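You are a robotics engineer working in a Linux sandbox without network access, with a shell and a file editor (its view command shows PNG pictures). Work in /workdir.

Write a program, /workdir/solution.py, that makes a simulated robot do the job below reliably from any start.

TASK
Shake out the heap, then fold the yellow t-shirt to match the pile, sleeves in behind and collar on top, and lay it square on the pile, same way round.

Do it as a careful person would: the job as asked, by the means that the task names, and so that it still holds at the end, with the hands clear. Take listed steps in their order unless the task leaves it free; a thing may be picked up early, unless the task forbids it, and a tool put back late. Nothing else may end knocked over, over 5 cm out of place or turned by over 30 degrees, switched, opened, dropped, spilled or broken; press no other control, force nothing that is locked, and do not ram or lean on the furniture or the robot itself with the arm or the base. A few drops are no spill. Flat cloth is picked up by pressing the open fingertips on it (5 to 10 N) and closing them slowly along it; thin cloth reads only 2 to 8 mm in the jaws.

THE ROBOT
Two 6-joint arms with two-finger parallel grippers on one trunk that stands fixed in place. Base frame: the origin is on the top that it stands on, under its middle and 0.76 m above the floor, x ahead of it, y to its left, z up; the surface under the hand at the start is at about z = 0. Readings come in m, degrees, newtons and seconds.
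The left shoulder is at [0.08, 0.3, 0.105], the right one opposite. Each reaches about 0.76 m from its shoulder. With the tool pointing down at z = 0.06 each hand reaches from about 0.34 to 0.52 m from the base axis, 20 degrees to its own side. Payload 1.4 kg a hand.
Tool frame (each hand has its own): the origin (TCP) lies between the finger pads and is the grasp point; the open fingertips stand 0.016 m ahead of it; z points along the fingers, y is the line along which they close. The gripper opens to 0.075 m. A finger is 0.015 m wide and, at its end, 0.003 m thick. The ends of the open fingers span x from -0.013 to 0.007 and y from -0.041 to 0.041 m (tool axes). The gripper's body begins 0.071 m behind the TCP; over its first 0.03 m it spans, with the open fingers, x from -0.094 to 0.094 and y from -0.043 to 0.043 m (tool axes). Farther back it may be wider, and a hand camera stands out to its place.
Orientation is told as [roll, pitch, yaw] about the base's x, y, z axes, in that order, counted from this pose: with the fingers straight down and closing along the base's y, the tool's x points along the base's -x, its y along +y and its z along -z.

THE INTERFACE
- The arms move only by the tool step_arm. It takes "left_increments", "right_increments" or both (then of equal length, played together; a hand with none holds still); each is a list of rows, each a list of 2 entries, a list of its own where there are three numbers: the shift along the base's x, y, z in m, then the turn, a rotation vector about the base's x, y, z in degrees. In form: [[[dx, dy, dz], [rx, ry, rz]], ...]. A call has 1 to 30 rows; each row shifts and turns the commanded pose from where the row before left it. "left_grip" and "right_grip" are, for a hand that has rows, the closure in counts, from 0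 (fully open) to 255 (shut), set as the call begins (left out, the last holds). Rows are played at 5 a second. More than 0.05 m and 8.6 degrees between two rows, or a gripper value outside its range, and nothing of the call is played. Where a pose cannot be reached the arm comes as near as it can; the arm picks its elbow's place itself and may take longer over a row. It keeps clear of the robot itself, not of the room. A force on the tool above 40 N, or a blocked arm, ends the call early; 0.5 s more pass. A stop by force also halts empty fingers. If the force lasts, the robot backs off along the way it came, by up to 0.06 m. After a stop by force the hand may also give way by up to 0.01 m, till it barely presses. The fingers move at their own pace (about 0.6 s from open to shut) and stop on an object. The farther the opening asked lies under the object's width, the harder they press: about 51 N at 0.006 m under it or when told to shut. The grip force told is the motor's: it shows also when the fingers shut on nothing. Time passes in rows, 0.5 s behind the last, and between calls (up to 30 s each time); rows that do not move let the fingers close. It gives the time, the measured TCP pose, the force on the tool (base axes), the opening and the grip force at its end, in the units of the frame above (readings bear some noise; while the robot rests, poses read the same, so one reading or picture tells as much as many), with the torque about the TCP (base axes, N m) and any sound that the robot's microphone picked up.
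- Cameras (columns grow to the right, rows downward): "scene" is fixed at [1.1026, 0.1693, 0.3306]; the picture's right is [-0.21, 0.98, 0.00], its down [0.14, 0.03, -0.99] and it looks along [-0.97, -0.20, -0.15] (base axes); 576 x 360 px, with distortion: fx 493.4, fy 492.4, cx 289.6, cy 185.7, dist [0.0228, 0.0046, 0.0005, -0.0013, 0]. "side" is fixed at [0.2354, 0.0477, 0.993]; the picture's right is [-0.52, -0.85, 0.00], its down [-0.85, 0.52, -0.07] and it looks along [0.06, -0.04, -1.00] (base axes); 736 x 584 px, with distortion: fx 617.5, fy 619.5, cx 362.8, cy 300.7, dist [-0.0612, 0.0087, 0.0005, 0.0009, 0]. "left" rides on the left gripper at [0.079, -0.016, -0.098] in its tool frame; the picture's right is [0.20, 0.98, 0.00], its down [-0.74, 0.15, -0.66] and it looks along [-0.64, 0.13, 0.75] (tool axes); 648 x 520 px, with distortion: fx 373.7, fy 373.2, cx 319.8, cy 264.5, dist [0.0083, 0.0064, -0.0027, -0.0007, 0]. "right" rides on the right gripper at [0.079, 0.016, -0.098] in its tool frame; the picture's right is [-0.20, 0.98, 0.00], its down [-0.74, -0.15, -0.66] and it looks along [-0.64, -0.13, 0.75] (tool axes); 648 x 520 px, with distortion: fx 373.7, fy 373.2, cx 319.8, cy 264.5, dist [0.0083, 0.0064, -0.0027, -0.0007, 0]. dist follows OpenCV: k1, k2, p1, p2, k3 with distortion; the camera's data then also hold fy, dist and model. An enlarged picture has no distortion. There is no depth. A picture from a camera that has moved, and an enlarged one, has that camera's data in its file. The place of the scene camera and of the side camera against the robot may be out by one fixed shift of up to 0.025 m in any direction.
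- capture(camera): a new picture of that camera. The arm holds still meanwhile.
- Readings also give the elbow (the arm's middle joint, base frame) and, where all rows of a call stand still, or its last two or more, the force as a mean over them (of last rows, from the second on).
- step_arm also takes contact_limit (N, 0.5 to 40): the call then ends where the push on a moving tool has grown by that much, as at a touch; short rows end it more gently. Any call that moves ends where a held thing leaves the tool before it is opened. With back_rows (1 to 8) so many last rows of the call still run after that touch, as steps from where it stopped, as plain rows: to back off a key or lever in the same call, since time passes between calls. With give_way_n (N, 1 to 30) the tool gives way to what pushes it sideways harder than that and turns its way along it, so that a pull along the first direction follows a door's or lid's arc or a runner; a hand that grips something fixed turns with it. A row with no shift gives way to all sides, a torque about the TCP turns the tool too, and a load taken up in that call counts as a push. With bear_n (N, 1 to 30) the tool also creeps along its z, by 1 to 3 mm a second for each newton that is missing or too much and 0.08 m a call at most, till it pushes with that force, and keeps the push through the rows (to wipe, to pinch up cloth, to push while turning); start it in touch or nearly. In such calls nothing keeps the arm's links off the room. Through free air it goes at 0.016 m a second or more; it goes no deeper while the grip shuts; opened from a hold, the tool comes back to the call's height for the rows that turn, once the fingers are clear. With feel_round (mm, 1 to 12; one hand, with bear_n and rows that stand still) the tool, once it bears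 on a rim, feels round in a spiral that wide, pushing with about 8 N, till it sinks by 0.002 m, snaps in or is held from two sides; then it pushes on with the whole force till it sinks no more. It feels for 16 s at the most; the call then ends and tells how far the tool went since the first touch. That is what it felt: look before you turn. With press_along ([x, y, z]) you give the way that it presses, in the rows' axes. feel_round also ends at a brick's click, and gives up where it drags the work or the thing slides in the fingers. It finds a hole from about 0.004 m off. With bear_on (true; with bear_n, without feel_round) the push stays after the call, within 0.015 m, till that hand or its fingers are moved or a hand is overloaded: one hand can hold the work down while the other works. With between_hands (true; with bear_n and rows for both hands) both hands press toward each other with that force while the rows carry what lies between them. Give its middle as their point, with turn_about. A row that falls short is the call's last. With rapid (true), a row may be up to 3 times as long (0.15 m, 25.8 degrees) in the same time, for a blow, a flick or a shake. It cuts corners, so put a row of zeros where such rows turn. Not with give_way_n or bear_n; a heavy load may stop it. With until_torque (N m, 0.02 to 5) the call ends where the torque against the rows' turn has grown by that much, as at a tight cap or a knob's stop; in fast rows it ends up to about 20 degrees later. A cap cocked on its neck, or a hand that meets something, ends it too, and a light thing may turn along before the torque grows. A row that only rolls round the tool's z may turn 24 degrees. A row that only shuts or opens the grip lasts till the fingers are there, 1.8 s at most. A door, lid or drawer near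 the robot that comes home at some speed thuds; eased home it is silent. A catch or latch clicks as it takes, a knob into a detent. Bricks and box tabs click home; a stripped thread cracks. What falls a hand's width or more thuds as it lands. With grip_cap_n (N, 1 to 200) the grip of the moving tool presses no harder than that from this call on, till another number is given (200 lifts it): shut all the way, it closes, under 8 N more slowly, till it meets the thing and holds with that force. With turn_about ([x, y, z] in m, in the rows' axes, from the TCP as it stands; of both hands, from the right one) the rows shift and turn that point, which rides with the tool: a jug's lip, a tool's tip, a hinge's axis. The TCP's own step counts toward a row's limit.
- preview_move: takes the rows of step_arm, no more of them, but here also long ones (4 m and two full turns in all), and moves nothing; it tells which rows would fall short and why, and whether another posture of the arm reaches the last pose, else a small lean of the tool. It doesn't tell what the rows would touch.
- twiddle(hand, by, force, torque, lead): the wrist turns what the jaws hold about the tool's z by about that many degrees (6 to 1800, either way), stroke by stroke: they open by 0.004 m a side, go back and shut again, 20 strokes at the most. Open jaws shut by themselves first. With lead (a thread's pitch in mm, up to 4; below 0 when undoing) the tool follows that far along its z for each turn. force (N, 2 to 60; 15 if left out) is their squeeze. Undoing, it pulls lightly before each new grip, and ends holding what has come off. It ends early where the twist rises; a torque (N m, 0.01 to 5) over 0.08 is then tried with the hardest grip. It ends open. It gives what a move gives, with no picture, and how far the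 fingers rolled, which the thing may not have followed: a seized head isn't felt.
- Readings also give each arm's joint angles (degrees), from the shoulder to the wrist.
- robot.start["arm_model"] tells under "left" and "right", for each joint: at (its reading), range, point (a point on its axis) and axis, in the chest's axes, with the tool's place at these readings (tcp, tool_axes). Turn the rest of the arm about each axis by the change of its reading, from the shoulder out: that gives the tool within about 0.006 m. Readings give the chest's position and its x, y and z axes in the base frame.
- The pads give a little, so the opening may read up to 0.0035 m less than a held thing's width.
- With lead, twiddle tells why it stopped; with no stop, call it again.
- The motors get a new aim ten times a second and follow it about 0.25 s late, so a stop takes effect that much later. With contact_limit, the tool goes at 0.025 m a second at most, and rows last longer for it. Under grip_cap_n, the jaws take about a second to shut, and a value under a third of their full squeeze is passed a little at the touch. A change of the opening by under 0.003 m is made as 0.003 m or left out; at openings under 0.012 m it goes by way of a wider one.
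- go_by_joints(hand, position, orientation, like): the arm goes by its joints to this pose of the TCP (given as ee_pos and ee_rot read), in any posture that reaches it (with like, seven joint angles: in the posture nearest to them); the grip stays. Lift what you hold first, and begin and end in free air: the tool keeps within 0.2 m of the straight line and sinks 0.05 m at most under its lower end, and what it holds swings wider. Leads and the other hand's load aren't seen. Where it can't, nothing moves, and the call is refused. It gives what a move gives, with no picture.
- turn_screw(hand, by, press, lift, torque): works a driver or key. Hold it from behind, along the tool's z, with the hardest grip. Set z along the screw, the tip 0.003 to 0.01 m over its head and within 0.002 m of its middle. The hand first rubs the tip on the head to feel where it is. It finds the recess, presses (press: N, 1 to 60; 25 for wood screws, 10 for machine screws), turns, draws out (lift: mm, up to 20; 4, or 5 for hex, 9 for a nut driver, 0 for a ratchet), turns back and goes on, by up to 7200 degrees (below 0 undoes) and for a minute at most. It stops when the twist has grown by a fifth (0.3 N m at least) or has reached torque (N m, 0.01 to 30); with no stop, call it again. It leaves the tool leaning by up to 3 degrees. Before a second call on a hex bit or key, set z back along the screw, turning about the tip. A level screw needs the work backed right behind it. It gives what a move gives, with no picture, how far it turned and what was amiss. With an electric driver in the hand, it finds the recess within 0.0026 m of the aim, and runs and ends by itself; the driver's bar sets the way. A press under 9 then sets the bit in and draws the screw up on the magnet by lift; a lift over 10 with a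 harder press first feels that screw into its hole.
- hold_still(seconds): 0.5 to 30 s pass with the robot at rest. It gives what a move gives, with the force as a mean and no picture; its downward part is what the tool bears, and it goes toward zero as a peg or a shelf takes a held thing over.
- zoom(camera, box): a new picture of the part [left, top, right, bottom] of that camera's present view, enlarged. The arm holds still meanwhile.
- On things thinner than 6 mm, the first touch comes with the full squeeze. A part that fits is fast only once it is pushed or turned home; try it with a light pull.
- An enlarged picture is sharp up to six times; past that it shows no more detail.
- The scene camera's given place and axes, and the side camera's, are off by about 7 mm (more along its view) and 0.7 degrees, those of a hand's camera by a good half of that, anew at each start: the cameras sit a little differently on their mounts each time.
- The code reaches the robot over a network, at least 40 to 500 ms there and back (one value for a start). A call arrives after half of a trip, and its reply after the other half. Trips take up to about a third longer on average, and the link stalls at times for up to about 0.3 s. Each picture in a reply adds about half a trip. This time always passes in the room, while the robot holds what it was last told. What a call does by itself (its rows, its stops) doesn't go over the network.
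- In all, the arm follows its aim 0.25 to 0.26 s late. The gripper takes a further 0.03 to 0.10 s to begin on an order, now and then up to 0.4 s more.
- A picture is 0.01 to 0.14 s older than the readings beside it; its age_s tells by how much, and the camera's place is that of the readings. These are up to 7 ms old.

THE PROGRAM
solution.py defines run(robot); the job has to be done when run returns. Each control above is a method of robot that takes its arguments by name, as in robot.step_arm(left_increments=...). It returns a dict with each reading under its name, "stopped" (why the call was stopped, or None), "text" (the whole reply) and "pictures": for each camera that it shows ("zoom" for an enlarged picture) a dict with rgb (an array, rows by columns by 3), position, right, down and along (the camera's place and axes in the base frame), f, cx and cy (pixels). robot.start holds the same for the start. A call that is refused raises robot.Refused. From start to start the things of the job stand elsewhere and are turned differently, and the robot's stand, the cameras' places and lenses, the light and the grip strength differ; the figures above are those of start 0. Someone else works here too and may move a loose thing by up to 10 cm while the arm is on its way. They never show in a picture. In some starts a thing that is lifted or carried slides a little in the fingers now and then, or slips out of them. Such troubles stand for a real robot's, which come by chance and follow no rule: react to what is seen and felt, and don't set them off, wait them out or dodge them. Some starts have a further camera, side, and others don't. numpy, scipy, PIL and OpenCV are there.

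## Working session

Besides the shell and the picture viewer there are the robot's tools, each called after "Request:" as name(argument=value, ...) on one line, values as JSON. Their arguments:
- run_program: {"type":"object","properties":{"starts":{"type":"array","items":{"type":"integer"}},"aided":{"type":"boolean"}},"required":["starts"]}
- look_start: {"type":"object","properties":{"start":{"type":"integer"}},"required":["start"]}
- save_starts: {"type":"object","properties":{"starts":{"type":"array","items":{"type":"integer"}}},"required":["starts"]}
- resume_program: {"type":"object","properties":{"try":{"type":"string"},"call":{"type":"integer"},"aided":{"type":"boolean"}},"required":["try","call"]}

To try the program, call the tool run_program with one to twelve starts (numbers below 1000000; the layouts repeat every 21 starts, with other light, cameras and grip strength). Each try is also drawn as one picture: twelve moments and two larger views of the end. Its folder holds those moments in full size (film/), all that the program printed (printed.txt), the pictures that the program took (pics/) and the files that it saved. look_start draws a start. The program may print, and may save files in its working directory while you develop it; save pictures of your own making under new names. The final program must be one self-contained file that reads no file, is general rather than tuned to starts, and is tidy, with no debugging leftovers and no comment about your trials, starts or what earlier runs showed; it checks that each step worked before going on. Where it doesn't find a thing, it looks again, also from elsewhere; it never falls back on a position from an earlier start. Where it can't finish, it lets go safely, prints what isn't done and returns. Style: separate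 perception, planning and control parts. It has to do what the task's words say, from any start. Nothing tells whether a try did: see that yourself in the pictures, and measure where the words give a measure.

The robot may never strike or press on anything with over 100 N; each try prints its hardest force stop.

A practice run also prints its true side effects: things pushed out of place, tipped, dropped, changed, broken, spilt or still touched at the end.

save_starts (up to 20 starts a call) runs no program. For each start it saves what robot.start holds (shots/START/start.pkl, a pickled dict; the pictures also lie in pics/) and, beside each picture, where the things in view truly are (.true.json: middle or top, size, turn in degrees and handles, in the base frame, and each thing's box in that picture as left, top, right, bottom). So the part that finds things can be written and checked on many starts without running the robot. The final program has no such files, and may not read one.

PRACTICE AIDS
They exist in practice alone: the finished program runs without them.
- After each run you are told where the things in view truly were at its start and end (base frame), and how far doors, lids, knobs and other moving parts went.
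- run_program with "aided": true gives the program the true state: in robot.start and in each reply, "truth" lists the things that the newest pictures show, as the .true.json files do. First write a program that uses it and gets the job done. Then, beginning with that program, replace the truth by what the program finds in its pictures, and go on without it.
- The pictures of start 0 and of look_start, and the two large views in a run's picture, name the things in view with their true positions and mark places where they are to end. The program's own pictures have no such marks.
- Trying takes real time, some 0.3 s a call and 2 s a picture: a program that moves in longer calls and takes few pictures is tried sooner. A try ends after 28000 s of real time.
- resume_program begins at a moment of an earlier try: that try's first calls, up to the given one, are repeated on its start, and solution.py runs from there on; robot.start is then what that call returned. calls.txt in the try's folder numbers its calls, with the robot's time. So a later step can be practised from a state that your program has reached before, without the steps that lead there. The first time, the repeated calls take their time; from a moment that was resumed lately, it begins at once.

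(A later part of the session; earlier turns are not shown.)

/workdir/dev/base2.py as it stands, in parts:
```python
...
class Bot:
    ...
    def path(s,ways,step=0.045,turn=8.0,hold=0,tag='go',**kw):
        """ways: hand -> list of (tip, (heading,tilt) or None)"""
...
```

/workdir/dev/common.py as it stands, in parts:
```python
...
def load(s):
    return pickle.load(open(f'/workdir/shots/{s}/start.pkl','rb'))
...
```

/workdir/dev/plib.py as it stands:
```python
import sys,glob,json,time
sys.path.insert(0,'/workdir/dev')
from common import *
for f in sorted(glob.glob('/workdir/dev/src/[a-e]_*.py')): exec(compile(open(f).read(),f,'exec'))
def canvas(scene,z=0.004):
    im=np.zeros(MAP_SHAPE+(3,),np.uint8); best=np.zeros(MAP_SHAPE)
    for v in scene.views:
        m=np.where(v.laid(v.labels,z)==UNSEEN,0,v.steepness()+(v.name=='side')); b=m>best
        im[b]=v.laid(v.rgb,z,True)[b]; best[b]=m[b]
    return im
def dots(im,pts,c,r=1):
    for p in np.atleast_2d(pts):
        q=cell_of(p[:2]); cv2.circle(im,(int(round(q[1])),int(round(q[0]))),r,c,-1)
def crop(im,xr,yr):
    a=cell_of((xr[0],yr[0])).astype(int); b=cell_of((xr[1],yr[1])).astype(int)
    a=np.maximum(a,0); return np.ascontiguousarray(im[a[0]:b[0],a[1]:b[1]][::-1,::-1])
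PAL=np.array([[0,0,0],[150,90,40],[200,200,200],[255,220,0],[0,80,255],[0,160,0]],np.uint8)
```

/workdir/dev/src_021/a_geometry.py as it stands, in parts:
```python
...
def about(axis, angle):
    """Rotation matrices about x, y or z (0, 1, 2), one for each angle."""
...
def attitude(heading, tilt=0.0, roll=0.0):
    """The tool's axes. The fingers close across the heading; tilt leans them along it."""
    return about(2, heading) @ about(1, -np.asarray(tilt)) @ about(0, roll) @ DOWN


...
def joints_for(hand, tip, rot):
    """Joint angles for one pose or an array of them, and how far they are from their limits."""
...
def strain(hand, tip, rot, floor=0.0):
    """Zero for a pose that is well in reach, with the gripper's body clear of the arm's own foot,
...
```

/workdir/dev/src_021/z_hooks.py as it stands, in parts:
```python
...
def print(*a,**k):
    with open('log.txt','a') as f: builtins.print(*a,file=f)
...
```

View /workdir/dev/out/m.png

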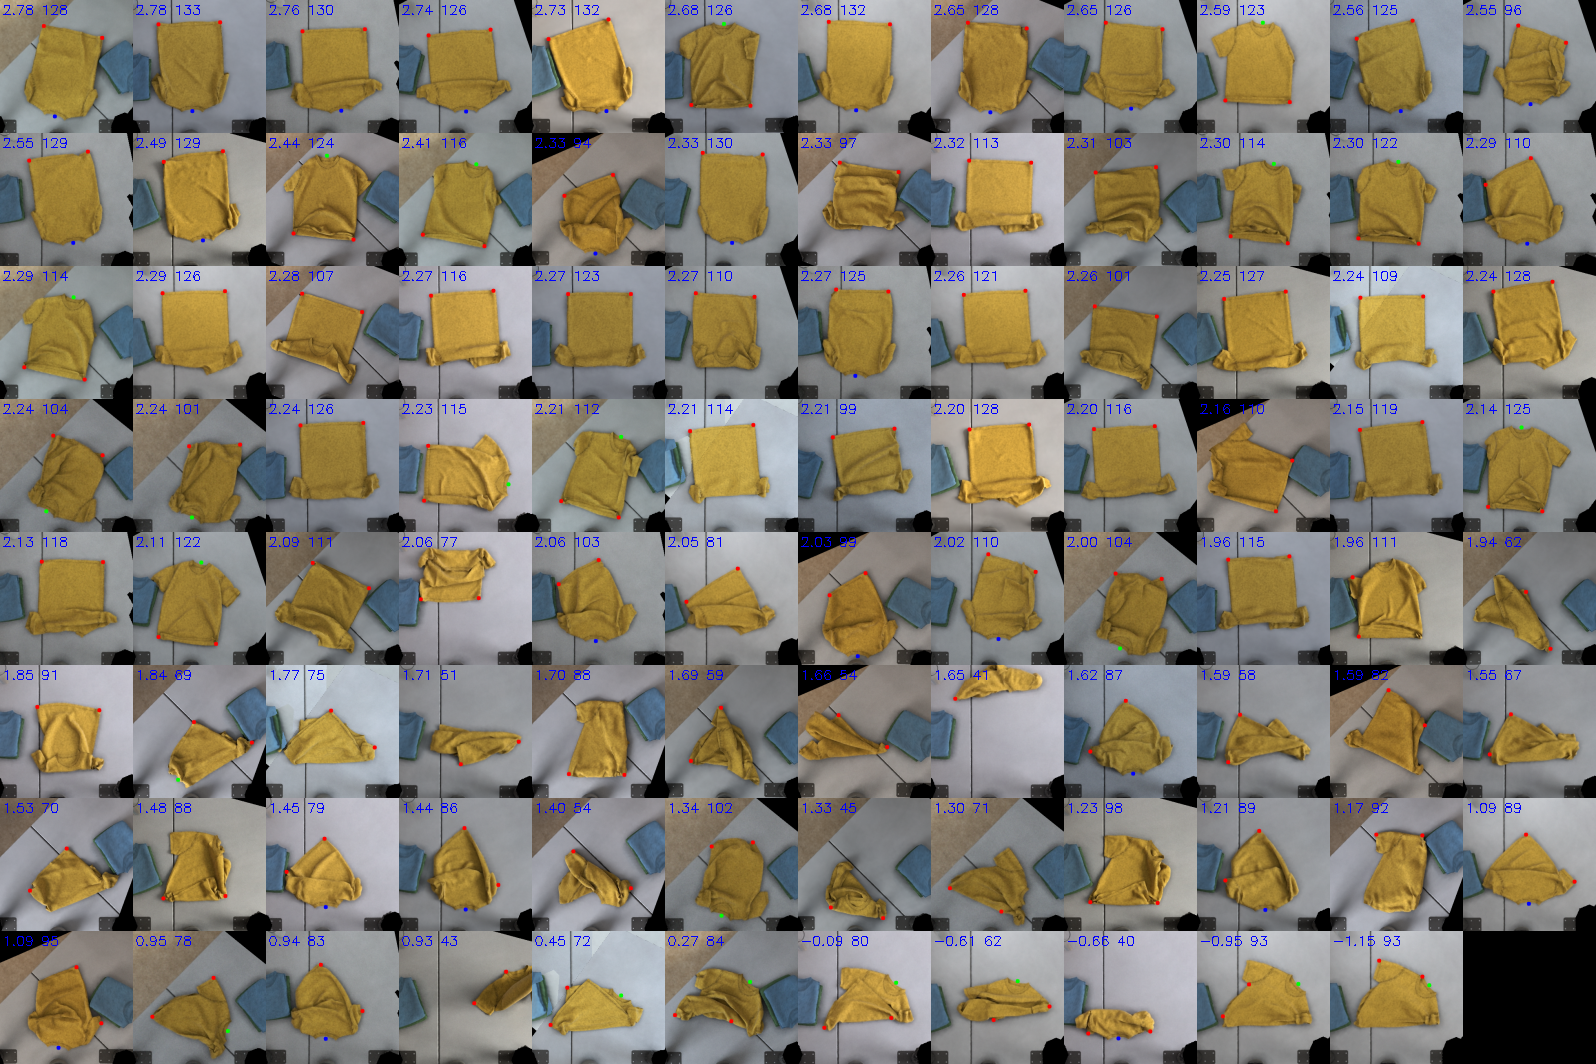

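```bash
cd /workdir/dev; cat > t14.py <<'E'
from plib import *
for z in (0.005,0.06,0.08,0.15,0.25,0.3,0.46):
    row=[]
    for head in (0,90):
      best=(0,0)
      for lean in range(0,125,3):
        rot=about(1,-lean)@attitude(head)
        rs=np.arange(0.3,0.85,0.005); tips=np.c_[0.06+rs,0.3+0*rs,z+0*rs]; R=np.tile(rot,(len(rs),1,1))
        ok=(strain('left',tips,R)==0)&(joints_for('left',tips,R)[0][:,2]>=np.interp(z,(0.02,0.08),(44,28)))
        if ok.any(): best=max(best,(round(rs[ok].max(),3),lean))
      row.append(best)
    print(z,row)
E
python3 t14.py; python3 - <<'E'
from common import *
import sys; sys.path.insert(0,'/workdir/dev')
print(load(0)['arm_model']['left'])
E
```

```text
0.005 [(np.float64(0.645), 42), (np.float64(0.74), 63)]
0.06 [(np.float64(0.735), 66), (np.float64(0.78), 90)]
0.08 [(np.float64(0.765), 78), (np.float64(0.785), 93)]
0.15 [(np.float64(0.79), 105), (np.float64(0.785), 96)]
0.25 [(np.float64(0.775), 117), (np.float64(0.77), 108)]
0.3 [(np.float64(0.765), 117), (np.float64(0.76), 108)]
0.46 [(np.float64(0.7), 123), (np.float64(0.7), 117)]
{'at': [0.36, 25.6, 0.0, 75.35, 80.73, 89.64, 0.38], 'range': [[-148.0, 173.0], [-88.0, 118.0], [0.0, 0.0], [2.0, 175.0], [-88.0, 88.0], [2.0, 178.0], [-118.0, 118.0]], 'point': [[0.06, 0.3, -0.0409], [0.08, 0.2998, 0.0], [0.08, 0.2998, 0.0], [0.1941, 0.2991, 0.2381], [0.446, 0.2975, 0.2505], [0.4833, 0.2973, 0.1754], [0.4428, 0.2973, 0.1412]], 'axis': [[0.0, 0.0, -1.0], [0.0064, 1.0, 0.0], [0.0, 0.0, 0.0], [0.0064, 1.0, 0.0], [0.0064, 1.0, 0.0], [0.9996, -0.0064, -0.0293], [0.0294, 0.0061, 0.9996]], 'slides': [False, False, False, False, False, False, False], 'tcp': [0.395, 0.2965, 0.0116], 'tool_axes': [[-0.9996, -0.0004, 0.0294], [-0.0005, 1.0, -0.006], [-0.0294, -0.0061, -0.9996]]}
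```

```bash
cd /workdir/dev; wc -l src/*.py; cat src/a_geometry.py
```

```text
  216 src/a_geometry.py
  550 src/b_perception.py
  380 src/c_planning.py
  210 src/d_control.py
  135 src/e_job.py
   85 src/z_hooks.py
 1576 total
"""Shake out a heaped t-shirt, fold it like those on the pile and lay it on the pile.

The parts, in order: geometry, the arms' model, perception, planning, control and the job.
Lengths are in metres and angles in degrees, in the base frame unless told otherwise.
"""
import itertools
import math
from collections import namedtuple

import cv2
import numpy as np
from scipy import ndimage, optimize
from scipy.spatial.transform import Rotation


# ======================================================================================
# Geometry
# ======================================================================================

def vec(*values):
    return np.array(values, float)


def unit(angle):
    return vec(math.cos(math.radians(angle)), math.sin(math.radians(angle)))


def angle_of(v):
    return math.degrees(math.atan2(v[1], v[0]))


def wrap(angle):
    return (angle + 180.0) % 360.0 - 180.0


def at(xy, z):
    return vec(xy[0], xy[1], z)


def norm(v):
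    return np.linalg.norm(v, axis=-1)


def about(axis, angle):
    """Rotation matrices about x, y or z (0, 1, 2), one for each angle."""
    a = np.radians(np.asarray(angle, float))
    i, j = (axis + 1) % 3, (axis + 2) % 3
    m = np.zeros(a.shape + (3, 3))
    m[..., axis, axis] = 1
    m[..., i, i] = m[..., j, j] = np.cos(a)
    m[..., j, i] = np.sin(a)
    m[..., i, j] = -np.sin(a)
    return m


def resample(points, step):
    """Evenly spaced points along a polyline."""
    points = np.asarray(points, float)
    run_length = np.r_[0, np.cumsum(norm(np.diff(points, axis=0)))]
    s = np.linspace(0, run_length[-1], max(2, int(run_length[-1] / step) + 1))
    return np.stack([np.interp(s, run_length, c) for c in points.T], -1)


class Frame:
    """A place and a direction on the table: u runs along the direction, t to its left."""

    def __init__(self, origin, angle):
        self.origin, self.angle = np.asarray(origin, float), float(angle)
        self.axes = np.stack([unit(angle), unit(angle + 90)])

    def world(self, ut):
        return self.origin + np.asarray(ut, float) @ self.axes

    def local(self, xy):
        return (np.asarray(xy, float) - self.origin) @ self.axes.T


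# ======================================================================================
# The arms' model
# ======================================================================================

HANDS = ("left", "right")
SIDE = {"left": 1, "right": -1}
BASE = {hand: vec(0.06, 0.3 * SIDE[hand]) for hand in HANDS}
POST = vec(-0.04, 0)
DOWN = np.diag([-1.0, 1.0, -1.0])
TIP = vec(-0.003, 0, 0.016)                 # the fingertips, from the TCP (tool axes)
CAMERA, CAMERA_SLANT = vec(0.082, 0, -0.114), 40     # from the fingertips; its lean toward them
WRIST_TO_TIP = vec(0.041, 0, 0.1823)
SHOULDER, UPPER_ARM, FOREARM, WRIST_LINK, ELBOW_BEND = (0.02, 0.105), 0.264, 0.2522, 0.074, 13.75
FULL_REACH = 0.71
JOINT_LIMITS = np.array([[-140, 140], [-80, 118], [24, 170], [-88, 88], [-88, 88], [-118, 118]])
LOOK_JOINTS = {"left": vec(34, -16, 92, 82, -53, -112), "right": vec(-34, -16, 92, 82, 53, 112)}

# Balls (x, y, z, radius) that stand for the upper arm, the forearm, the wrist and the gripper.
ARM_BALLS = (
    [(-0.15, 0, 0, 0.036), (-0.1, 0, 0, 0.036), (-0.05, 0, 0, 0.036), (0, 0.038, 0, 0.038), (0, -0.038, 0, 0.038)],
    [(-0.2, 0.035, 0.04, 0.03), (-0.2, -0.035, 0.04, 0.03), (-0.155, 0, 0.04, 0.034), (-0.11, 0, 0.038, 0.036),
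     (-0.06, 0, 0.012, 0.032), (-0.005, 0.035, 0, 0.022), (-0.005, -0.035, 0, 0.022)],
    [(-0.025, 0, 0.076, 0.026), (0.015, 0, 0.09, 0.019), (0, 0, 0.035, 0.024)],
    [(-0.041, 0, -0.158, 0.025), (-0.041, 0, -0.117, 0.025), (-0.1, 0, -0.104, 0.015), (-0.01, 0.042, -0.092, 0.013),
     (-0.01, -0.042, -0.092, 0.013), (-0.045, 0.022, -0.048, 0.01), (-0.045, -0.022, -0.048, 0.01),
     (0, 0.02, -0.01, 0.012), (0, -0.02, -0.01, 0.012), (0.04, 0, -0.11, 0.012), (0.086, 0, -0.117, 0.02)])
BALL_RADII = np.array([ball[3] for part in ARM_BALLS for ball in part])

Pose = namedtuple("Pose", "tip rot")


def attitude(heading, tilt=0.0, roll=0.0):
    """The tool's axes. The fingers close across the heading; tilt leans them along it."""
    return about(2, heading) @ about(1, -np.asarray(tilt)) @ about(0, roll) @ DOWN


def bearing(hand, point):
    return angle_of(point[:2] - BASE[hand])


def joints_for(hand, tip, rot):
    """Joint angles for one pose or an array of them, and how far they are from their limits."""
    wrist = tip - rot @ WRIST_TO_TIP
    dx, dy = wrist[..., 0] - BASE[hand][0], wrist[..., 1] - BASE[hand][1]
    swing, radius = np.degrees(np.arctan2(dy, dx)), np.hypot(dx, dy)
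    local = about(2, -swing) @ rot
    yaw = np.degrees(np.arcsin(np.clip(local[..., 1, 2], -1, 1)))
    pitch = np.arctan2(-local[..., 2, 2], local[..., 0, 2])
    rest = about(2, -yaw) @ about(1, -np.degrees(pitch)) @ local
    roll = np.degrees(np.arctan2(rest[..., 2, 1], rest[..., 1, 1]))
    out = radius - WRIST_LINK * np.cos(pitch) - SHOULDER[0]
    up = wrist[..., 2] + WRIST_LINK * np.sin(pitch) - SHOULDER[1]
    cosine = (out ** 2 + up ** 2 - UPPER_ARM ** 2 - FOREARM ** 2) / (2 * UPPER_ARM * FOREARM)
    bend = np.arccos(np.clip(cosine, -1, 1))
    shoulder = np.degrees(np.arctan2(out, up)
                          - np.arctan2(FOREARM * np.sin(bend), UPPER_ARM + FOREARM * np.cos(bend)))
    elbow = np.degrees(bend) + ELBOW_BEND
    q = np.stack([swing, shoulder, elbow, np.degrees(pitch) + 90 - shoulder - elbow, yaw, roll], -1)
    margin = np.minimum(q - JOINT_LIMITS[:, 0], JOINT_LIMITS[:, 1] - q).min(-1)
    margin = np.where(cosine > 1, -15 - 50 * (cosine - 1), margin)
    return q, np.where(radius < 0.07, -99.0, margin)


def links(hand, q):
    """The places and axes of the elbow's, the forearm's and the wrist's far ends, and the tool's pose."""
    swing, shoulder, elbow, flex, yaw, roll = np.moveaxis(q, -1, 0)
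    place = at(BASE[hand], 0) + about(2, swing) @ vec(SHOULDER[0], 0, SHOULDER[1])
    frames = []
    for length, pitch in ((UPPER_ARM, shoulder - 90), (FOREARM, shoulder + elbow - ELBOW_BEND - 90),
                          (WRIST_LINK, shoulder + elbow + flex - 90)):
        axes = about(2, swing) @ about(1, pitch)
        place = place + length * axes[..., 0]
        frames.append(Pose(place, axes))
    rot = axes @ about(2, yaw) @ about(0, roll) @ about(1, 90)
    return frames + [Pose(place + rot @ WRIST_TO_TIP, rot)]


def balls(hand, tip, rot):
    """The middles of the balls that stand for an arm, in the order of BALL_RADII."""
    frames = links(hand, joints_for(hand, tip, rot)[0])[:3] + [Pose(tip, rot)]
    return np.concatenate([place[..., None, :] + np.array(part)[:, :3] @ np.swapaxes(axes, -1, -2)
                           for (place, axes), part in zip(frames, ARM_BALLS)], -2)


def clearance(left, right):
    """The gap between the two arms, from their balls."""
    gaps = norm(left[..., :, None, :] - right[..., None, :, :]) - BALL_RADII[:, None] - BALL_RADII
    return gaps.min((-1, -2))


def strain(hand, tip, rot, floor=0.0):
    """Zero for a pose that is well in reach, with the gripper's body clear of the arm's own foot,
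    of the post between the arms and of what lies under it; else how far the pose is from that."""
    camera = tip + rot @ CAMERA
    body = tip + rot @ vec(-0.02, 0, -0.12)
    lowest = tip[..., 2] - 0.087 * rot[..., 2, 2] - 0.094 * np.abs(rot[..., 2, 0]) - 0.043 * np.abs(rot[..., 2, 1])
    intrusion = np.maximum.reduce([0.125 - norm(camera[..., :2] - BASE[hand]),
                                   0.16 - norm(body[..., :2] - BASE[hand]),
                                   0.085 - norm(camera[..., :2] - POST),
                                   0.13 - norm(body[..., :2] - POST),
                                   floor + 0.004 - lowest])
    return np.maximum(4 - joints_for(hand, tip, rot)[1], 0) + 300 * np.maximum(intrusion, 0)


def leant(hand, tip, rot):
    """The pose, with the tool leant toward or away from the arm's foot by as little as it needs."""
    if joints_for(hand, tip, rot)[1] >= 4:
        return Pose(tip, rot)
    b = bearing(hand, tip)
    leans = np.arange(-40, 141.0)
    rots = about(2, b) @ about(1, -leans) @ about(2, -b) @ rot
    return Pose(tip, rots[(np.minimum(joints_for(hand, tip, rots)[1], 4) - 0.01 * np.abs(leans)).argmax()])


def highest(hand, place, wished):
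    """The wished height, or as much of it as the arm reaches over that place."""
    out = norm(place - BASE[hand]) - SHOULDER[0]
    return min(wished, SHOULDER[1] + math.sqrt(max(FULL_REACH ** 2 - (out + 0.02) ** 2, 0.0)))


def finger_bodies(pose, opening):
    """Points whose convex hulls hold the two fingers and the front of the gripper."""
    sections = ((0.0185, (-0.013, 0.009), 0.005), (-0.05, (-0.022, 0.019), 0.021), (-0.07, (-0.025, 0.021), 0.024))
    parts = [[(x, side * (opening / 2 + y), z) for z, xs, wide in sections for x in xs for y in (-0.002, wide)]
             for side in (1, -1)]
    parts.append([(x, y, z) for x in (-0.02, 0.024) for y in (-0.047, 0.047) for z in (-0.069, -0.085)])
    return [pose.tip + (np.array(part) - TIP) @ pose.rot.T for part in parts]


def arm_bodies(hand, pose):
    """Points whose convex hulls hold an arm's links, its gripper and its camera."""
    elbow, flex, wrist, _ = (link.tip for link in links(hand, joints_for(hand, *pose)[0]))
    shoulder = at(BASE[hand], SHOULDER[1])
    palm, camera = (pose.tip + pose.rot @ p for p in (vec(0, 0, -0.1), CAMERA))
    ball = np.array([d for d in np.ndindex(3, 3, 3) if d != (1, 1, 1)]) - 1.0
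    ball /= norm(ball)[:, None]
    rods = ((shoulder, elbow, 0.06), (elbow, flex, 0.06), (flex, wrist, 0.06), (wrist, palm, 0.065),
            (palm, camera, 0.03))
    return [np.vstack([start + radius * ball, end + radius * ball]) for start, end, radius in rods]
```

```bash
cd /workdir/dev; cat src/b_perception.py
```

```text
# ======================================================================================
# Perception
# ======================================================================================

CELL = 0.002                                # the maps' grid; rows run along x, columns along y
MAP_ORIGIN, MAP_SHAPE = vec(-0.1, -0.7), (540, 700)
CLOTH_Z, STRIP_Z, FOLDED_Z = 0.004, 0.009, 0.013     # how high the cloth's edges lie, fold by fold

# Half the shirt's outline: u from the collar's tips toward the hem, t from the middle.
TOP_EDGE = [(0.015, 0), (0.012, 0.035), (0.0, 0.054), (0.010, 0.064), (0.037, 0.137)]
SLEEVE = [(0.037, 0.137), (0.066, 0.195), (0.102, 0.252), (0.188, 0.207), (0.185, 0.168)]
BODY = [(0.185, 0.168), (0.45, 0.153), (0.45, 0)]
SHIRT_LENGTH, HEM_HALF = BODY[1]
FOLDED = TOP_EDGE[:4] + [(0.022, 0.093), (0.213, 0.083), (0.222, 0.074), (0.223, 0)]
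FOLDED_LENGTH, PILE_TOP = 0.223, 0.042

STRIP_HALF = 0.089, 0.084                   # at the collar and at the hem

COLLAR_SHOWS, FRONT_SHOWS, HEM_SHOWS = 2.65, 0.052, 0.0055
PILE_BERTH = 0.035

UNSEEN, OTHER, TABLE, SHIRT, PILE_BLUE, PILE_GREEN = range(6)


def mirrored(half):
    """Both halves of an outline that begins or ends on the middle line."""
    half = np.array(half, float)
    return np.vstack([half[::-1] * (1, -1), half])


SHIRT_OUTLINE = resample(mirrored(TOP_EDGE + SLEEVE[1:] + BODY[1:]), 0.006)
FOLDED_OUTLINE = resample(mirrored(FOLDED), 0.006)
HEM_OUTLINE = (SHIRT_LENGTH, 0) - SHIRT_OUTLINE[SHIRT_OUTLINE[:, 0] > 0.34]


def cell_of(xy):
    return (np.asarray(xy) - MAP_ORIGIN) / CELL


def place_of(cells):
    return np.asarray(cells) * CELL + MAP_ORIGIN


MAP_PLACES = place_of(np.moveaxis(np.indices(MAP_SHAPE), 0, -1)).astype(np.float32)


def sample(grid, xy):
    """A map's values at these places."""
    cells = np.moveaxis(cell_of(xy), -1, 0)
    return ndimage.map_coordinates(grid, cells, order=1, mode="nearest", output=np.float32)


def disc(radius):
    return cv2.getStructuringElement(cv2.MORPH_ELLIPSE, (2 * radius + 1,) * 2)


def grown(mask, radius):
    return cv2.dilate(mask.astype(np.uint8), disc(radius)) > 0


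def opened(mask, radius):
    return cv2.morphologyEx(mask.astype(np.uint8), cv2.MORPH_OPEN, disc(radius)) > 0


def closed(mask, radius):
    return cv2.morphologyEx(mask.astype(np.uint8), cv2.MORPH_CLOSE, disc(radius)) > 0


def depth_in(mask):
    """The distance from a mask's border in cells: positive inside, negative outside."""
    inside = cv2.distanceTransform(mask.astype(np.uint8), cv2.DIST_L2, 5)
    outside = cv2.distanceTransform((~mask).astype(np.uint8), cv2.DIST_L2, 5)
    return np.clip(np.where(mask, inside - 0.5, 0.5 - outside), -1e3, 1e3)


def border_of(mask):
    """The outer border of a mask's largest patch, as (row, column), in order."""
    contours = cv2.findContours(mask.astype(np.uint8), cv2.RETR_EXTERNAL, cv2.CHAIN_APPROX_NONE)[0]
    return max(contours, key=cv2.contourArea)[:, 0, ::-1].astype(float)


def classify(rgb):
    """What each pixel shows, by its colour against the grey of the table."""
    log = np.log(cv2.GaussianBlur(rgb, (0, 0), 0.7).astype(np.float32) + 6)
    red, yellow, light = log[..., 0] - log[..., 1], log[..., 1] - log[..., 2], log[..., 1]
    grey = (np.abs(red) < 0.15) & (yellow > -0.22) & (yellow < 0.12) & (light > math.log(95))
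    if grey.mean() > 0.03:
        red, yellow = red - np.median(red[grey]), yellow - np.median(yellow[grey])
    labels = np.full(light.shape, OTHER, np.uint8)
    labels[(np.abs(red) < 0.09) & (red + yellow < 0.13) & (yellow > -0.14)] = TABLE
    labels[(red < -0.2) & (yellow < -0.1)] = PILE_BLUE
    labels[(red < -0.17) & (yellow > 0.05)] = PILE_GREEN
    labels[(yellow > 0.58) & (red > 0.02) & (red < 0.5) & (yellow > 1.9 * red)] = SHIRT
    return labels


class View:
    """One picture, with the geometry that lays it on the table."""

    def __init__(self, name, picture, bodies=(), shift=(0, 0)):
        self.name, self.rgb = name, picture["rgb"]
        self.position = np.asarray(picture["position"], float)
        self.axes = np.array([picture[k] for k in ("right", "down", "along")], float)
        self.focal = vec(picture["f"], picture.get("fy") or picture["f"])
        self.centre = vec(picture["cx"], picture["cy"])
        dist = picture.get("dist")
        self.dist = np.zeros(5) if dist is None else np.asarray(dist, float)
        self.labels = classify(self.rgb)
        for body in bodies:
            self._hide(body)
        self.position = self.position + at(shift, 0)

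    def _hide(self, body):
        """Marks what a part of the robot may cover as unseen, unless it is plainly cloth."""
        body = body[(body - self.position) @ self.axes[2] > 0.02]
        if len(body) > 2:
            cover = np.zeros(self.labels.shape, np.uint8)
            cv2.fillConvexPoly(cover, cv2.convexHull(self.pixels(body).astype(np.int32)), 1)
            self.labels[(cover > 0) & (self.labels < SHIRT)] = UNSEEN

    def camera(self, change=None):
        """The camera's place and axes after a small turn (degrees) and shift."""
        if change is None:
            return self.position, self.axes
        turn = Rotation.from_rotvec(change[:3], degrees=True).as_matrix()
        return self.position + change[3:], self.axes @ turn.T

    def pixels(self, points, change=None):
        position, axes = self.camera(change)
        d = (points - position) @ axes.T
        depth = np.maximum(d[..., 2], 1e-3)
        x, y = np.clip(d[..., 0] / depth, -3, 3), np.clip(d[..., 1] / depth, -3, 3)
        k1, k2, p1, p2, _ = self.dist
        r2 = x * x + y * y
        scale = 1 + k1 * r2 + k2 * r2 * r2
        return np.stack([x * scale + 2 * p1 * x * y + p2 * (r2 + 2 * x * x),
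                         y * scale + 2 * p2 * x * y + p1 * (r2 + 2 * y * y)], -1) * self.focal + self.centre

    def rays(self, pixels):
        matrix = np.array([[self.focal[0], 0, self.centre[0]], [0, self.focal[1], self.centre[1]], [0, 0, 1]])
        flat = cv2.undistortPoints(np.asarray(pixels, float).reshape(-1, 1, 2), matrix, self.dist)[:, 0]
        return np.c_[flat, np.ones(len(flat))]

    def ground(self, rays, z, change=None):
        position, axes = self.camera(change)
        d = rays @ axes
        return position + d * ((z - position[2]) / np.minimum(d[:, 2], -0.05))[:, None]

    def laid(self, image, z, smooth=False):
        """An image of this picture's size, laid on the map at this height."""
        step = 10
        coarse = place_of(np.moveaxis(np.indices(np.array(MAP_SHAPE) // step), 0, -1) * step + (step - 1) / 2)
        uv = self.pixels(np.dstack([coarse, np.full(coarse.shape[:2], z)])).astype(np.float32)
        uv = cv2.resize(uv, MAP_SHAPE[::-1], interpolation=cv2.INTER_LINEAR)
        return cv2.remap(image, uv[..., 0], uv[..., 1], cv2.INTER_LINEAR if smooth else cv2.INTER_NEAREST)

    def steepness(self):
        """For each cell of the map, the sine of the angle under which the camera sees it."""
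        return self.position[2] / np.hypot(norm(MAP_PLACES - self.position[:2]), self.position[2])


def patch_near(mask, place, least_area):
    """The patch of a mask that lies nearest to a place, or None."""
    count, index, stats, centres = cv2.connectedComponentsWithStats(opened(mask, 1).astype(np.uint8))
    large = [k for k in range(1, count) if stats[k, cv2.CC_STAT_AREA] * CELL ** 2 >= least_area]
    if not large:
        return None
    return index == min(large, key=lambda k: norm(place_of(centres[k, ::-1]) - place))


def shirt_in(labels, place):
    """The shirt's silhouette on a map of labels: the yellow patch near the place, holes filled."""
    patch = patch_near(closed(labels == SHIRT, 2), place, 0.006)
    if patch is None or norm(MAP_PLACES[patch].mean(0) - place) > 0.42:
        return None
    return ndimage.binary_fill_holes(patch)


def align(views, place, z):
    """Corrects the hand cameras' poses so that all views agree on the shirt's outline."""
    marks = []
    for view in views:
        labels = view.laid(view.labels, z)
        shirt = shirt_in(labels, place)
        if shirt is None:
            continue
        known = ~grown(labels == UNSEEN, 3)
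        border = border_of(shirt).astype(int)
        border = border[known[tuple(border.T)]][::4]
        if len(border) > 15:
            rays = view.rays(view.pixels(np.c_[place_of(border), np.full(len(border), z)]))
            marks.append((view, rays, depth_in(shirt) * CELL, known.astype(np.float32)))
    loose = [view for view, *_ in marks if view.name in HANDS]
    if len(marks) < 2:
        return
    spread = vec(2.5, 2.5, 2.5, 0.006, 0.006, 0.006)

    def misfit(x, scale):
        change = {view: x[6 * k:6 * k + 6] * spread for k, view in enumerate(loose)}
        terms = [x]
        for view, rays, _, _ in marks:
            points = view.ground(rays, z, change.get(view))
            for other, _, depth, known in marks:
                if other is not view:
                    position, axes = other.camera(change.get(other))
                    seen_at = other.ground((points - position) @ axes.T, z)[:, :2]
                    gap = (sample(depth, seen_at) - CELL / 2) / scale
                    terms.append(np.arctan(gap) * sample(known, seen_at))
        return np.concatenate(terms)

    x = np.zeros(6 * len(loose))
    for scale in (0.02, 0.005):
        x = optimize.least_squares(misfit, x + 1e-3, args=(scale,), max_nfev=10,
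                                   jac=lambda x, scale: slopes(misfit, x, scale)).x
    for k, view in enumerate(loose):
        view.position, view.axes = view.camera(x[6 * k:6 * k + 6] * spread)


def slopes(function, x, *args):
    here = function(x, *args)
    return np.stack([(function(x + 0.02 * e, *args) - here) / 0.02 for e in np.eye(len(x))], -1)


class Scene:
    """The views of one moment, merged into a map of the table."""

    def __init__(self, views, place, z=CLOTH_Z):
        self.views, self.z = views, z
        self.labels, self.light = self.merged(z)
        self.shirt = shirt_in(self.labels, place)
        if self.shirt is not None:
            self.depth = depth_in(self.shirt) * CELL
            self.points = MAP_PLACES[self.shirt].astype(float)
            self.centre, self.area = self.points.mean(0), len(self.points) * CELL ** 2
            self.border = place_of(border_of(self.shirt))
            self.seen = sample(grown(self.labels == UNSEEN, 3), self.border) < 0.5

    def merged(self, z):
        """Labels and brightness at this height, each cell from the view that sees it best."""
        labels, light = np.zeros(MAP_SHAPE, np.uint8), np.zeros(MAP_SHAPE, np.float32)
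        best = np.zeros(MAP_SHAPE)
        for view in self.views:
            own = view.laid(view.labels, z)
            merit = np.where(own == UNSEEN, 0, view.steepness() + (view.name == "side"))
            better = merit > best
            labels[better], best[better] = own[better], merit[better]
            light[better] = view.laid(view.rgb.mean(2).astype(np.float32), z, smooth=True)[better]
        return labels, light

    def whole(self):
        return self.shirt is not None and self.seen.mean() > 0.985


def smooth_border(scene):
    """The silhouette's border in even steps of one cell."""
    border = ndimage.gaussian_filter1d(scene.border, 1.0, axis=0, mode="wrap")
    return resample(np.vstack([border, border[:1]]), CELL)[:-1]


Corner = namedtuple("Corner", "merit place inward edges")


def corners_of(scene, reach=0.028):
    """The silhouette's sharp corners, best first: (merit, place, inward direction, its two edges)."""
    border, n = smooth_border(scene), int(reach / CELL)
    back, ahead = np.roll(border, n, 0) - border, np.roll(border, -n, 0) - border
    cosine = (back * ahead).sum(1) / (norm(back) * norm(ahead) + 1e-9)
    crooked = np.zeros(len(border))
    for sign, chord in ((1, back), (-1, ahead)):
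        for k in range(3, n - 1, 2):
            d = np.roll(border, sign * k, 0) - border
            off = np.abs(d[:, 0] * chord[:, 1] - d[:, 1] * chord[:, 0]) / (norm(chord) + 1e-9)
            crooked = np.maximum(crooked, off)
    convex = sample(scene.depth, border + (back + ahead) / 3) > 0
    seen = sample(grown(scene.labels == UNSEEN, 4), border) < 0.5
    merit = np.minimum(cosine, 0.05) - 90 * crooked + 6 * norm(border - scene.centre)
    peaks = (cosine == ndimage.maximum_filter1d(cosine, n, mode="wrap")) & (cosine > -0.7) & convex & seen
    found = []
    for i in np.flatnonzero(peaks):
        edges = back[i] / norm(back[i]), ahead[i] / norm(ahead[i])
        found.append(Corner(merit[i], border[i], angle_of(edges[0] + edges[1]), [angle_of(e) for e in edges]))
    return sorted(found, key=lambda corner: -corner.merit)


def fitted(scene, outline, frame, scale=0.006):
    """The frame near this one in which an outline lies best on the silhouette's border."""
    def gaps(x):
        moved = Frame(frame.origin + x[:2] * 0.01, frame.angle + x[2] * 3)
        return np.arctan(sample(scene.depth, moved.world(outline)) / scale)

    x = optimize.least_squares(gaps, np.zeros(3), jac=lambda x: slopes(gaps, x), max_nfev=20).x
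    return Frame(frame.origin + x[:2] * 0.01, frame.angle + x[2] * 3)


Collar = namedtuple("Collar", "frame merit front")


def inward_along(scene, border):
    """For each place of the silhouette's border, the direction into the cloth."""
    onward = np.roll(border, -2, 0) - np.roll(border, 2, 0)
    inward = onward[:, ::-1] * (1, -1) / (norm(onward)[:, None] + 1e-9)
    return inward * np.sign(np.mean(sample(scene.depth, border + 0.006 * inward)))


def find_collar(scene, expected=None):
    """The stretch of the silhouette's border that is most like the collar: a hollow arc between
    two tips, with a seam behind it. Less will do where it is expected."""
    border, shade = smooth_border(scene), shade_of(scene.light, scene.shirt)
    inward = inward_along(scene, border)
    middle = (np.roll(border, 6, 0) + np.roll(border, -6, 0)) / 2
    pointed = np.clip(((middle - border) * inward).sum(1) / 0.005, 0, 1)
    seams = np.array([sample(shade, border + d * inward) for d in np.arange(0.009, 0.0165, 0.0015)])
    best = (-math.inf, None)
    for length in range(44, 64, 2):
        index = (np.arange(len(border))[:, None] + np.arange(length + 1)) % len(border)
        arcs = border[index] - border[index[:, :1]]
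        width = norm(arcs[:, -1])[:, None] + 1e-9
        along = arcs[:, -1] / width
        across = along[:, ::-1] * (1, -1)
        across *= np.sign((across * inward[index[:, length // 2]]).sum(1))[:, None]
        bow = 1 - (2 * np.einsum("npi,ni->np", arcs, along) / width - 1) ** 2
        offset = np.einsum("npi,ni->np", arcs, across)
        hollow = (offset * bow).sum(1) / ((bow * bow).sum(1) + 1e-9)
        rough = (offset - hollow[:, None] * bow).std(1)
        seam = np.percentile(seams[:, index[:, 7:-7]], 35, axis=2).max(0)
        merit = (np.clip(seam / 0.03, -1, 1.3) + np.minimum(hollow / 0.01, 1) - np.maximum(hollow - 0.022, 0) / 0.01
                 + 0.6 * (pointed[index[:, 0]] + pointed[index[:, -1]]) - rough / 0.003)
        if expected is not None:
            merit += np.clip(2 - norm(border[index[:, length // 2]] - expected) / 0.04, 0, 1)
        i = merit.argmax()
        if merit[i] > best[0]:
            best = (merit[i], Frame(border[index[i, [0, -1]]].mean(0), angle_of(across[i])))
    merit, frame = best
    return Collar(frame, merit, neckline_strength(shade, frame))


Hem = namedtuple("Hem", "frame misfit")


def find_hem(scene):
    """The stretch of the border that is most like the hem: long and straight between square corners.
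    Its frame looks toward the collar."""
    border, span = smooth_border(scene), round(0.22 / CELL)
    inward = inward_along(scene, border)
    stretches = border[(np.arange(len(border))[:, None] + np.arange(span + 1)) % len(border)]
    crooked = norm(stretches - np.linspace(stretches[:, 0], stretches[:, -1], span + 1, axis=1)).mean(1)
    hems = []
    for i in sorted(range(0, len(border), 20), key=lambda i: crooked[i])[:10]:
        into = np.roll(inward, -i, 0)[:span].sum(0)
        frame = fitted(scene, HEM_OUTLINE, Frame(stretches[i].mean(0), angle_of(into)), 0.012)
        hems.append(Hem(frame, np.minimum(np.abs(sample(scene.depth, frame.world(HEM_OUTLINE))), 0.03).mean()))
    return min(hems, key=lambda hem: hem.misfit)


Folded = namedtuple("Folded", "frame seen misfit sure")


def find_folded(mask, hidden, light):
    """A folded shirt's frame, the share of its outline that is seen, the misfit there, and
    whether its neckline bears the direction out."""
    depth, known = depth_in(mask) * CELL, (~grown(hidden, 3)).astype(np.float32)
    middle = vec(FOLDED_LENGTH / 2, 0)

    def frame_at(x):
        return Frame(Frame(x[:2] * 0.01, x[2] * 3).world(-middle), x[2] * 3)

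    def gaps(x):
        outline = frame_at(x).world(FOLDED_OUTLINE)
        seen = sample(known, outline)
        return np.r_[np.arctan(sample(depth, outline) / 0.008) * seen, 0.6 * (1 - seen)]

    shade, fits = shade_of(light, mask), []
    for angle in range(0, 360, 30):
        fit = optimize.least_squares(gaps, vec(*MAP_PLACES[mask].mean(0) * 100, angle / 3),
                                     jac=lambda x: slopes(gaps, x), max_nfev=15)
        fits.append((fit.cost, frame_at(fit.x)))
    fits = [(cost, frame, neckline_strength(shade, frame)) for cost, frame in sorted(fits, key=lambda f: f[0])[:6]]
    _, frame, neckline = min(fits, key=lambda fit: fit[0] - 500 * min(fit[2], 0.04))
    outline = frame.world(FOLDED_OUTLINE)
    seen = sample(known, outline) > 0.5
    misfit = np.abs(sample(depth, outline[seen])).mean() if seen.any() else math.inf
    return Folded(frame, seen.mean(), misfit, neckline > 0.025)


def find_pile(scene):
    """The pile's top shirt, or None."""
    labels, light = scene.merged(PILE_TOP - 0.004)
    top = patch_near(closed(labels == PILE_BLUE, 2), vec(0.35, 0), 0.012)
    if top is None:
        return None
    return find_folded(ndimage.binary_fill_holes(top), (labels == UNSEEN) | (labels == SHIRT), light)


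def shade_of(light, mask):
    """How much darker each cell of a garment is than the cloth around it."""
    inner = (~grown(~mask, 2)).astype(np.float32)
    log = np.log(light + 5)
    near, far = (cv2.GaussianBlur(log * inner, (0, 0), s) / (cv2.GaussianBlur(inner, (0, 0), s) + 1e-4)
                 for s in (0.8, 4))
    return (far - near) * inner


def neckline_strength(shade, frame):
    """How plainly the deep front neckline shows below the collar's tips at this frame."""
    a = np.radians(np.linspace(-62, 62, 30))
    depth, width, aside = (g[..., None] for g in np.meshgrid(
        np.arange(0.048, 0.076, 0.002), (0.056, 0.062, 0.068), np.arange(-0.008, 0.009, 0.004)))
    arcs = np.stack([depth * np.cos(a), width * np.sin(a) + aside], -1)
    return float(np.median(sample(shade, frame.world(arcs)), -1).max())


def border_place(scene, start, toward, length):
    """The place that far along the silhouette's border from a start."""
    border = smooth_border(scene)
    i = norm(border - start).argmin()
    sense = 1 if (border[(i + 8) % len(border)] - border[i - 8]) @ toward > 0 else -1
    return border[(i + sense * round(length / CELL)) % len(border)]


def inward_at(scene, place):
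    """The direction in which one gets deepest into the silhouette from a place."""
    ways = np.array([unit(angle) for angle in range(0, 360, 15)])
    return ways[sample(scene.depth, place + 0.015 * ways).argmax()]


def filling(outline, step=0.01):
    """Points that fill an outline evenly."""
    outline = np.asarray(outline, np.float32)
    grid = np.stack(np.meshgrid(*(np.arange(lo + step / 2, hi, step)
                                  for lo, hi in zip(outline.min(0), outline.max(0)))), -1).reshape(-1, 2)
    return grid[[cv2.pointPolygonTest(outline, tuple(map(float, p)), False) > 0 for p in grid]]


def strip_half(u):
    """Half the width that the shirt is to have once its sides are folded in."""
    return np.interp(u, (0, SHIRT_LENGTH), STRIP_HALF)


def extent(points, frame, side, stations):
    """How far points reach to one side of a frame's middle line, at stations along it."""
    u, t = frame.local(points).T
    return np.array([(side * t[np.abs(u - station) < 0.005]).max(initial=0) for station in stations])


def line_through(x, y):
    """The slope and the offset of the line that suits most of the points."""
    i, j = np.triu_indices(len(x), len(x) // 3)
    slope = np.median((y[j] - y[i]) / (x[j] - x[i]))
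    return vec(slope, np.median(y - slope * x))


Laid = namedtuple("Laid", "frame length folded wide narrow whole")


def find_laid(scene, collar):
    """The shirt as it lies at full length: its frame and length; the sides that are folded in; for each
    side the most by which it is wider and narrower than its fold would be; and the share of the body
    that is there. None if it lies too short for that."""
    frame = Frame(collar.frame.origin, angle_of(scene.centre - collar.frame.origin))
    for _ in range(3):
        u, t = frame.local(scene.points).T
        length = min(u[np.abs(t - lane) < 0.012].max(initial=0) for lane in (-0.06, 0, 0.06))
        if length < 0.36:
            return None
        stations = np.arange(0.04, length - 0.015, 0.01)
        edges = {side: extent(scene.points, frame, side, stations) for side in (1, -1)}
        folded = [side for side in edges if np.median(edges[side]) < 0.12]
        if folded:
            slope, aside = np.mean([side * line_through(stations, edges[side] - strip_half(stations))
                                    for side in folded], 0)
            aside += (len(folded) == 1) * np.clip(frame.local(collar.frame.origin)[1] - aside, -0.005, 0.005)
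        else:
            slope, aside = np.median(((edges[1] - edges[-1]) / 2 / stations)[stations > 0.25]), 0
        frame = Frame(frame.world((0, aside)), frame.angle + math.degrees(slope))
    excess = {side: extent(scene.points, frame, side, stations) - strip_half(stations) for side in edges}
    u, t = BODY_FILLING.T
    body = BODY_FILLING[(u < length) & np.all([side * t < 0.07 for side in folded] + [u > 0], 0)]
    return Laid(frame, length, folded, {side: over.max() for side, over in excess.items()},
                {side: -over.min() for side, over in excess.items()},
                np.mean(sample(scene.depth, frame.world(body)) > -0.004))


BODY_FILLING = filling(mirrored(TOP_EDGE[:4] + [(0.03, 0.1), (0.2, 0.145), (SHIRT_LENGTH, 0.135), (SHIRT_LENGTH, 0)]))
Package = namedtuple("Package", "frame length width misfit sure")


def find_package(scene):
    """The folded shirt: a frame at its middle that looks toward the crease, its size, how far its
    outline is from that of the pile's shirts, and whether its neckline shows."""
    folded = find_folded(scene.shirt, scene.labels == UNSEEN, scene.light)
    low, high = np.percentile(folded.frame.local(scene.border), (3, 97), axis=0)
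    return Package(Frame(folded.frame.world((low + high) / 2), folded.frame.angle), *(high - low),
                   folded.misfit, folded.sure)


def offset_seen(scene, view, place):
    """How far a close view shows the cloth near a place from where the scene has it, and the misfit left."""
    half, search, band = 60, 25, 0.008
    labels = view.laid(view.labels, scene.z)
    near = np.clip(depth_in(closed(labels == SHIRT, 2)) * CELL, -band, band)
    spread = 0.03 + 0.5 * max(sample(scene.depth, place[None])[0], 0)
    weight = (~grown(labels == UNSEEN, 4) * np.where(np.abs(near) < band, 1, 0.1)
              * np.exp(-0.5 * (norm(MAP_PLACES - place) / spread) ** 2))
    row, column = np.round(cell_of(place)).astype(int)

    def window(grid, size):
        return cv2.getRectSubPix(grid.astype(np.float32), (2 * size + 1,) * 2, (float(column), float(row)))

    weight = window(weight, half)
    cost = cv2.matchTemplate(window(np.clip(scene.depth, -band, band), half + search), window(near, half),
                             cv2.TM_SQDIFF, mask=np.sqrt(weight)) / (weight.sum() + 1e-6)
    offsets = (search - np.moveaxis(np.indices(cost.shape), 0, -1)) * CELL
    best = np.unravel_index((cost + 4e-6 * np.log1p((norm(offsets) / 0.012) ** 2)).argmin(), cost.shape)
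    return offsets[best], math.sqrt(max(cost[best], 0))


class Room:
    """What is known of the table: where its top ends and where the pile and other things stand."""

    def __init__(self):
        self.labels = np.zeros(MAP_SHAPE, np.uint8)
        self.edge = self.pile = None

    def learn(self, scene):
        fresh = scene.labels != UNSEEN
        if scene.shirt is not None:
            fresh &= ~grown(scene.shirt, 4)
        self.labels[fresh] = scene.labels[fresh]
        beyond = opened(closed((self.labels == OTHER) | (self.labels == SHIRT), 2), 10)
        self.edge = -depth_in(beyond) * CELL
        self.pile = -depth_in(opened(closed(self.labels >= PILE_BLUE, 3), 5)) * CELL

    def pile_place(self):
        return MAP_PLACES[self.pile < 0].mean(0) if (self.pile < 0).any() else None

    def free(self, places):
        """Whether the fingers can be set on the table at these places."""
        return (sample(self.edge, places) > 0.015) & (sample(self.pile, places) > PILE_BERTH)

    def cramped(self, places):
        """How badly the pile or the table's edge is in the way of fingers at these places."""
        return ((np.maximum(PILE_BERTH + 0.015 - sample(self.pile, places), 0) / 0.01) ** 2
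                + (np.clip(0.03 - sample(self.edge, places), 0, 0.1) / 0.015) ** 2)

    def hazard(self, places):
        """How bad it is for cloth to lie at these places."""
        return (np.clip((0.015 - sample(self.edge, places)) / 0.03, 0, 4)
                + 1.5 * np.clip((0.015 - sample(self.pile, places)) / 0.03, 0, 2))
```

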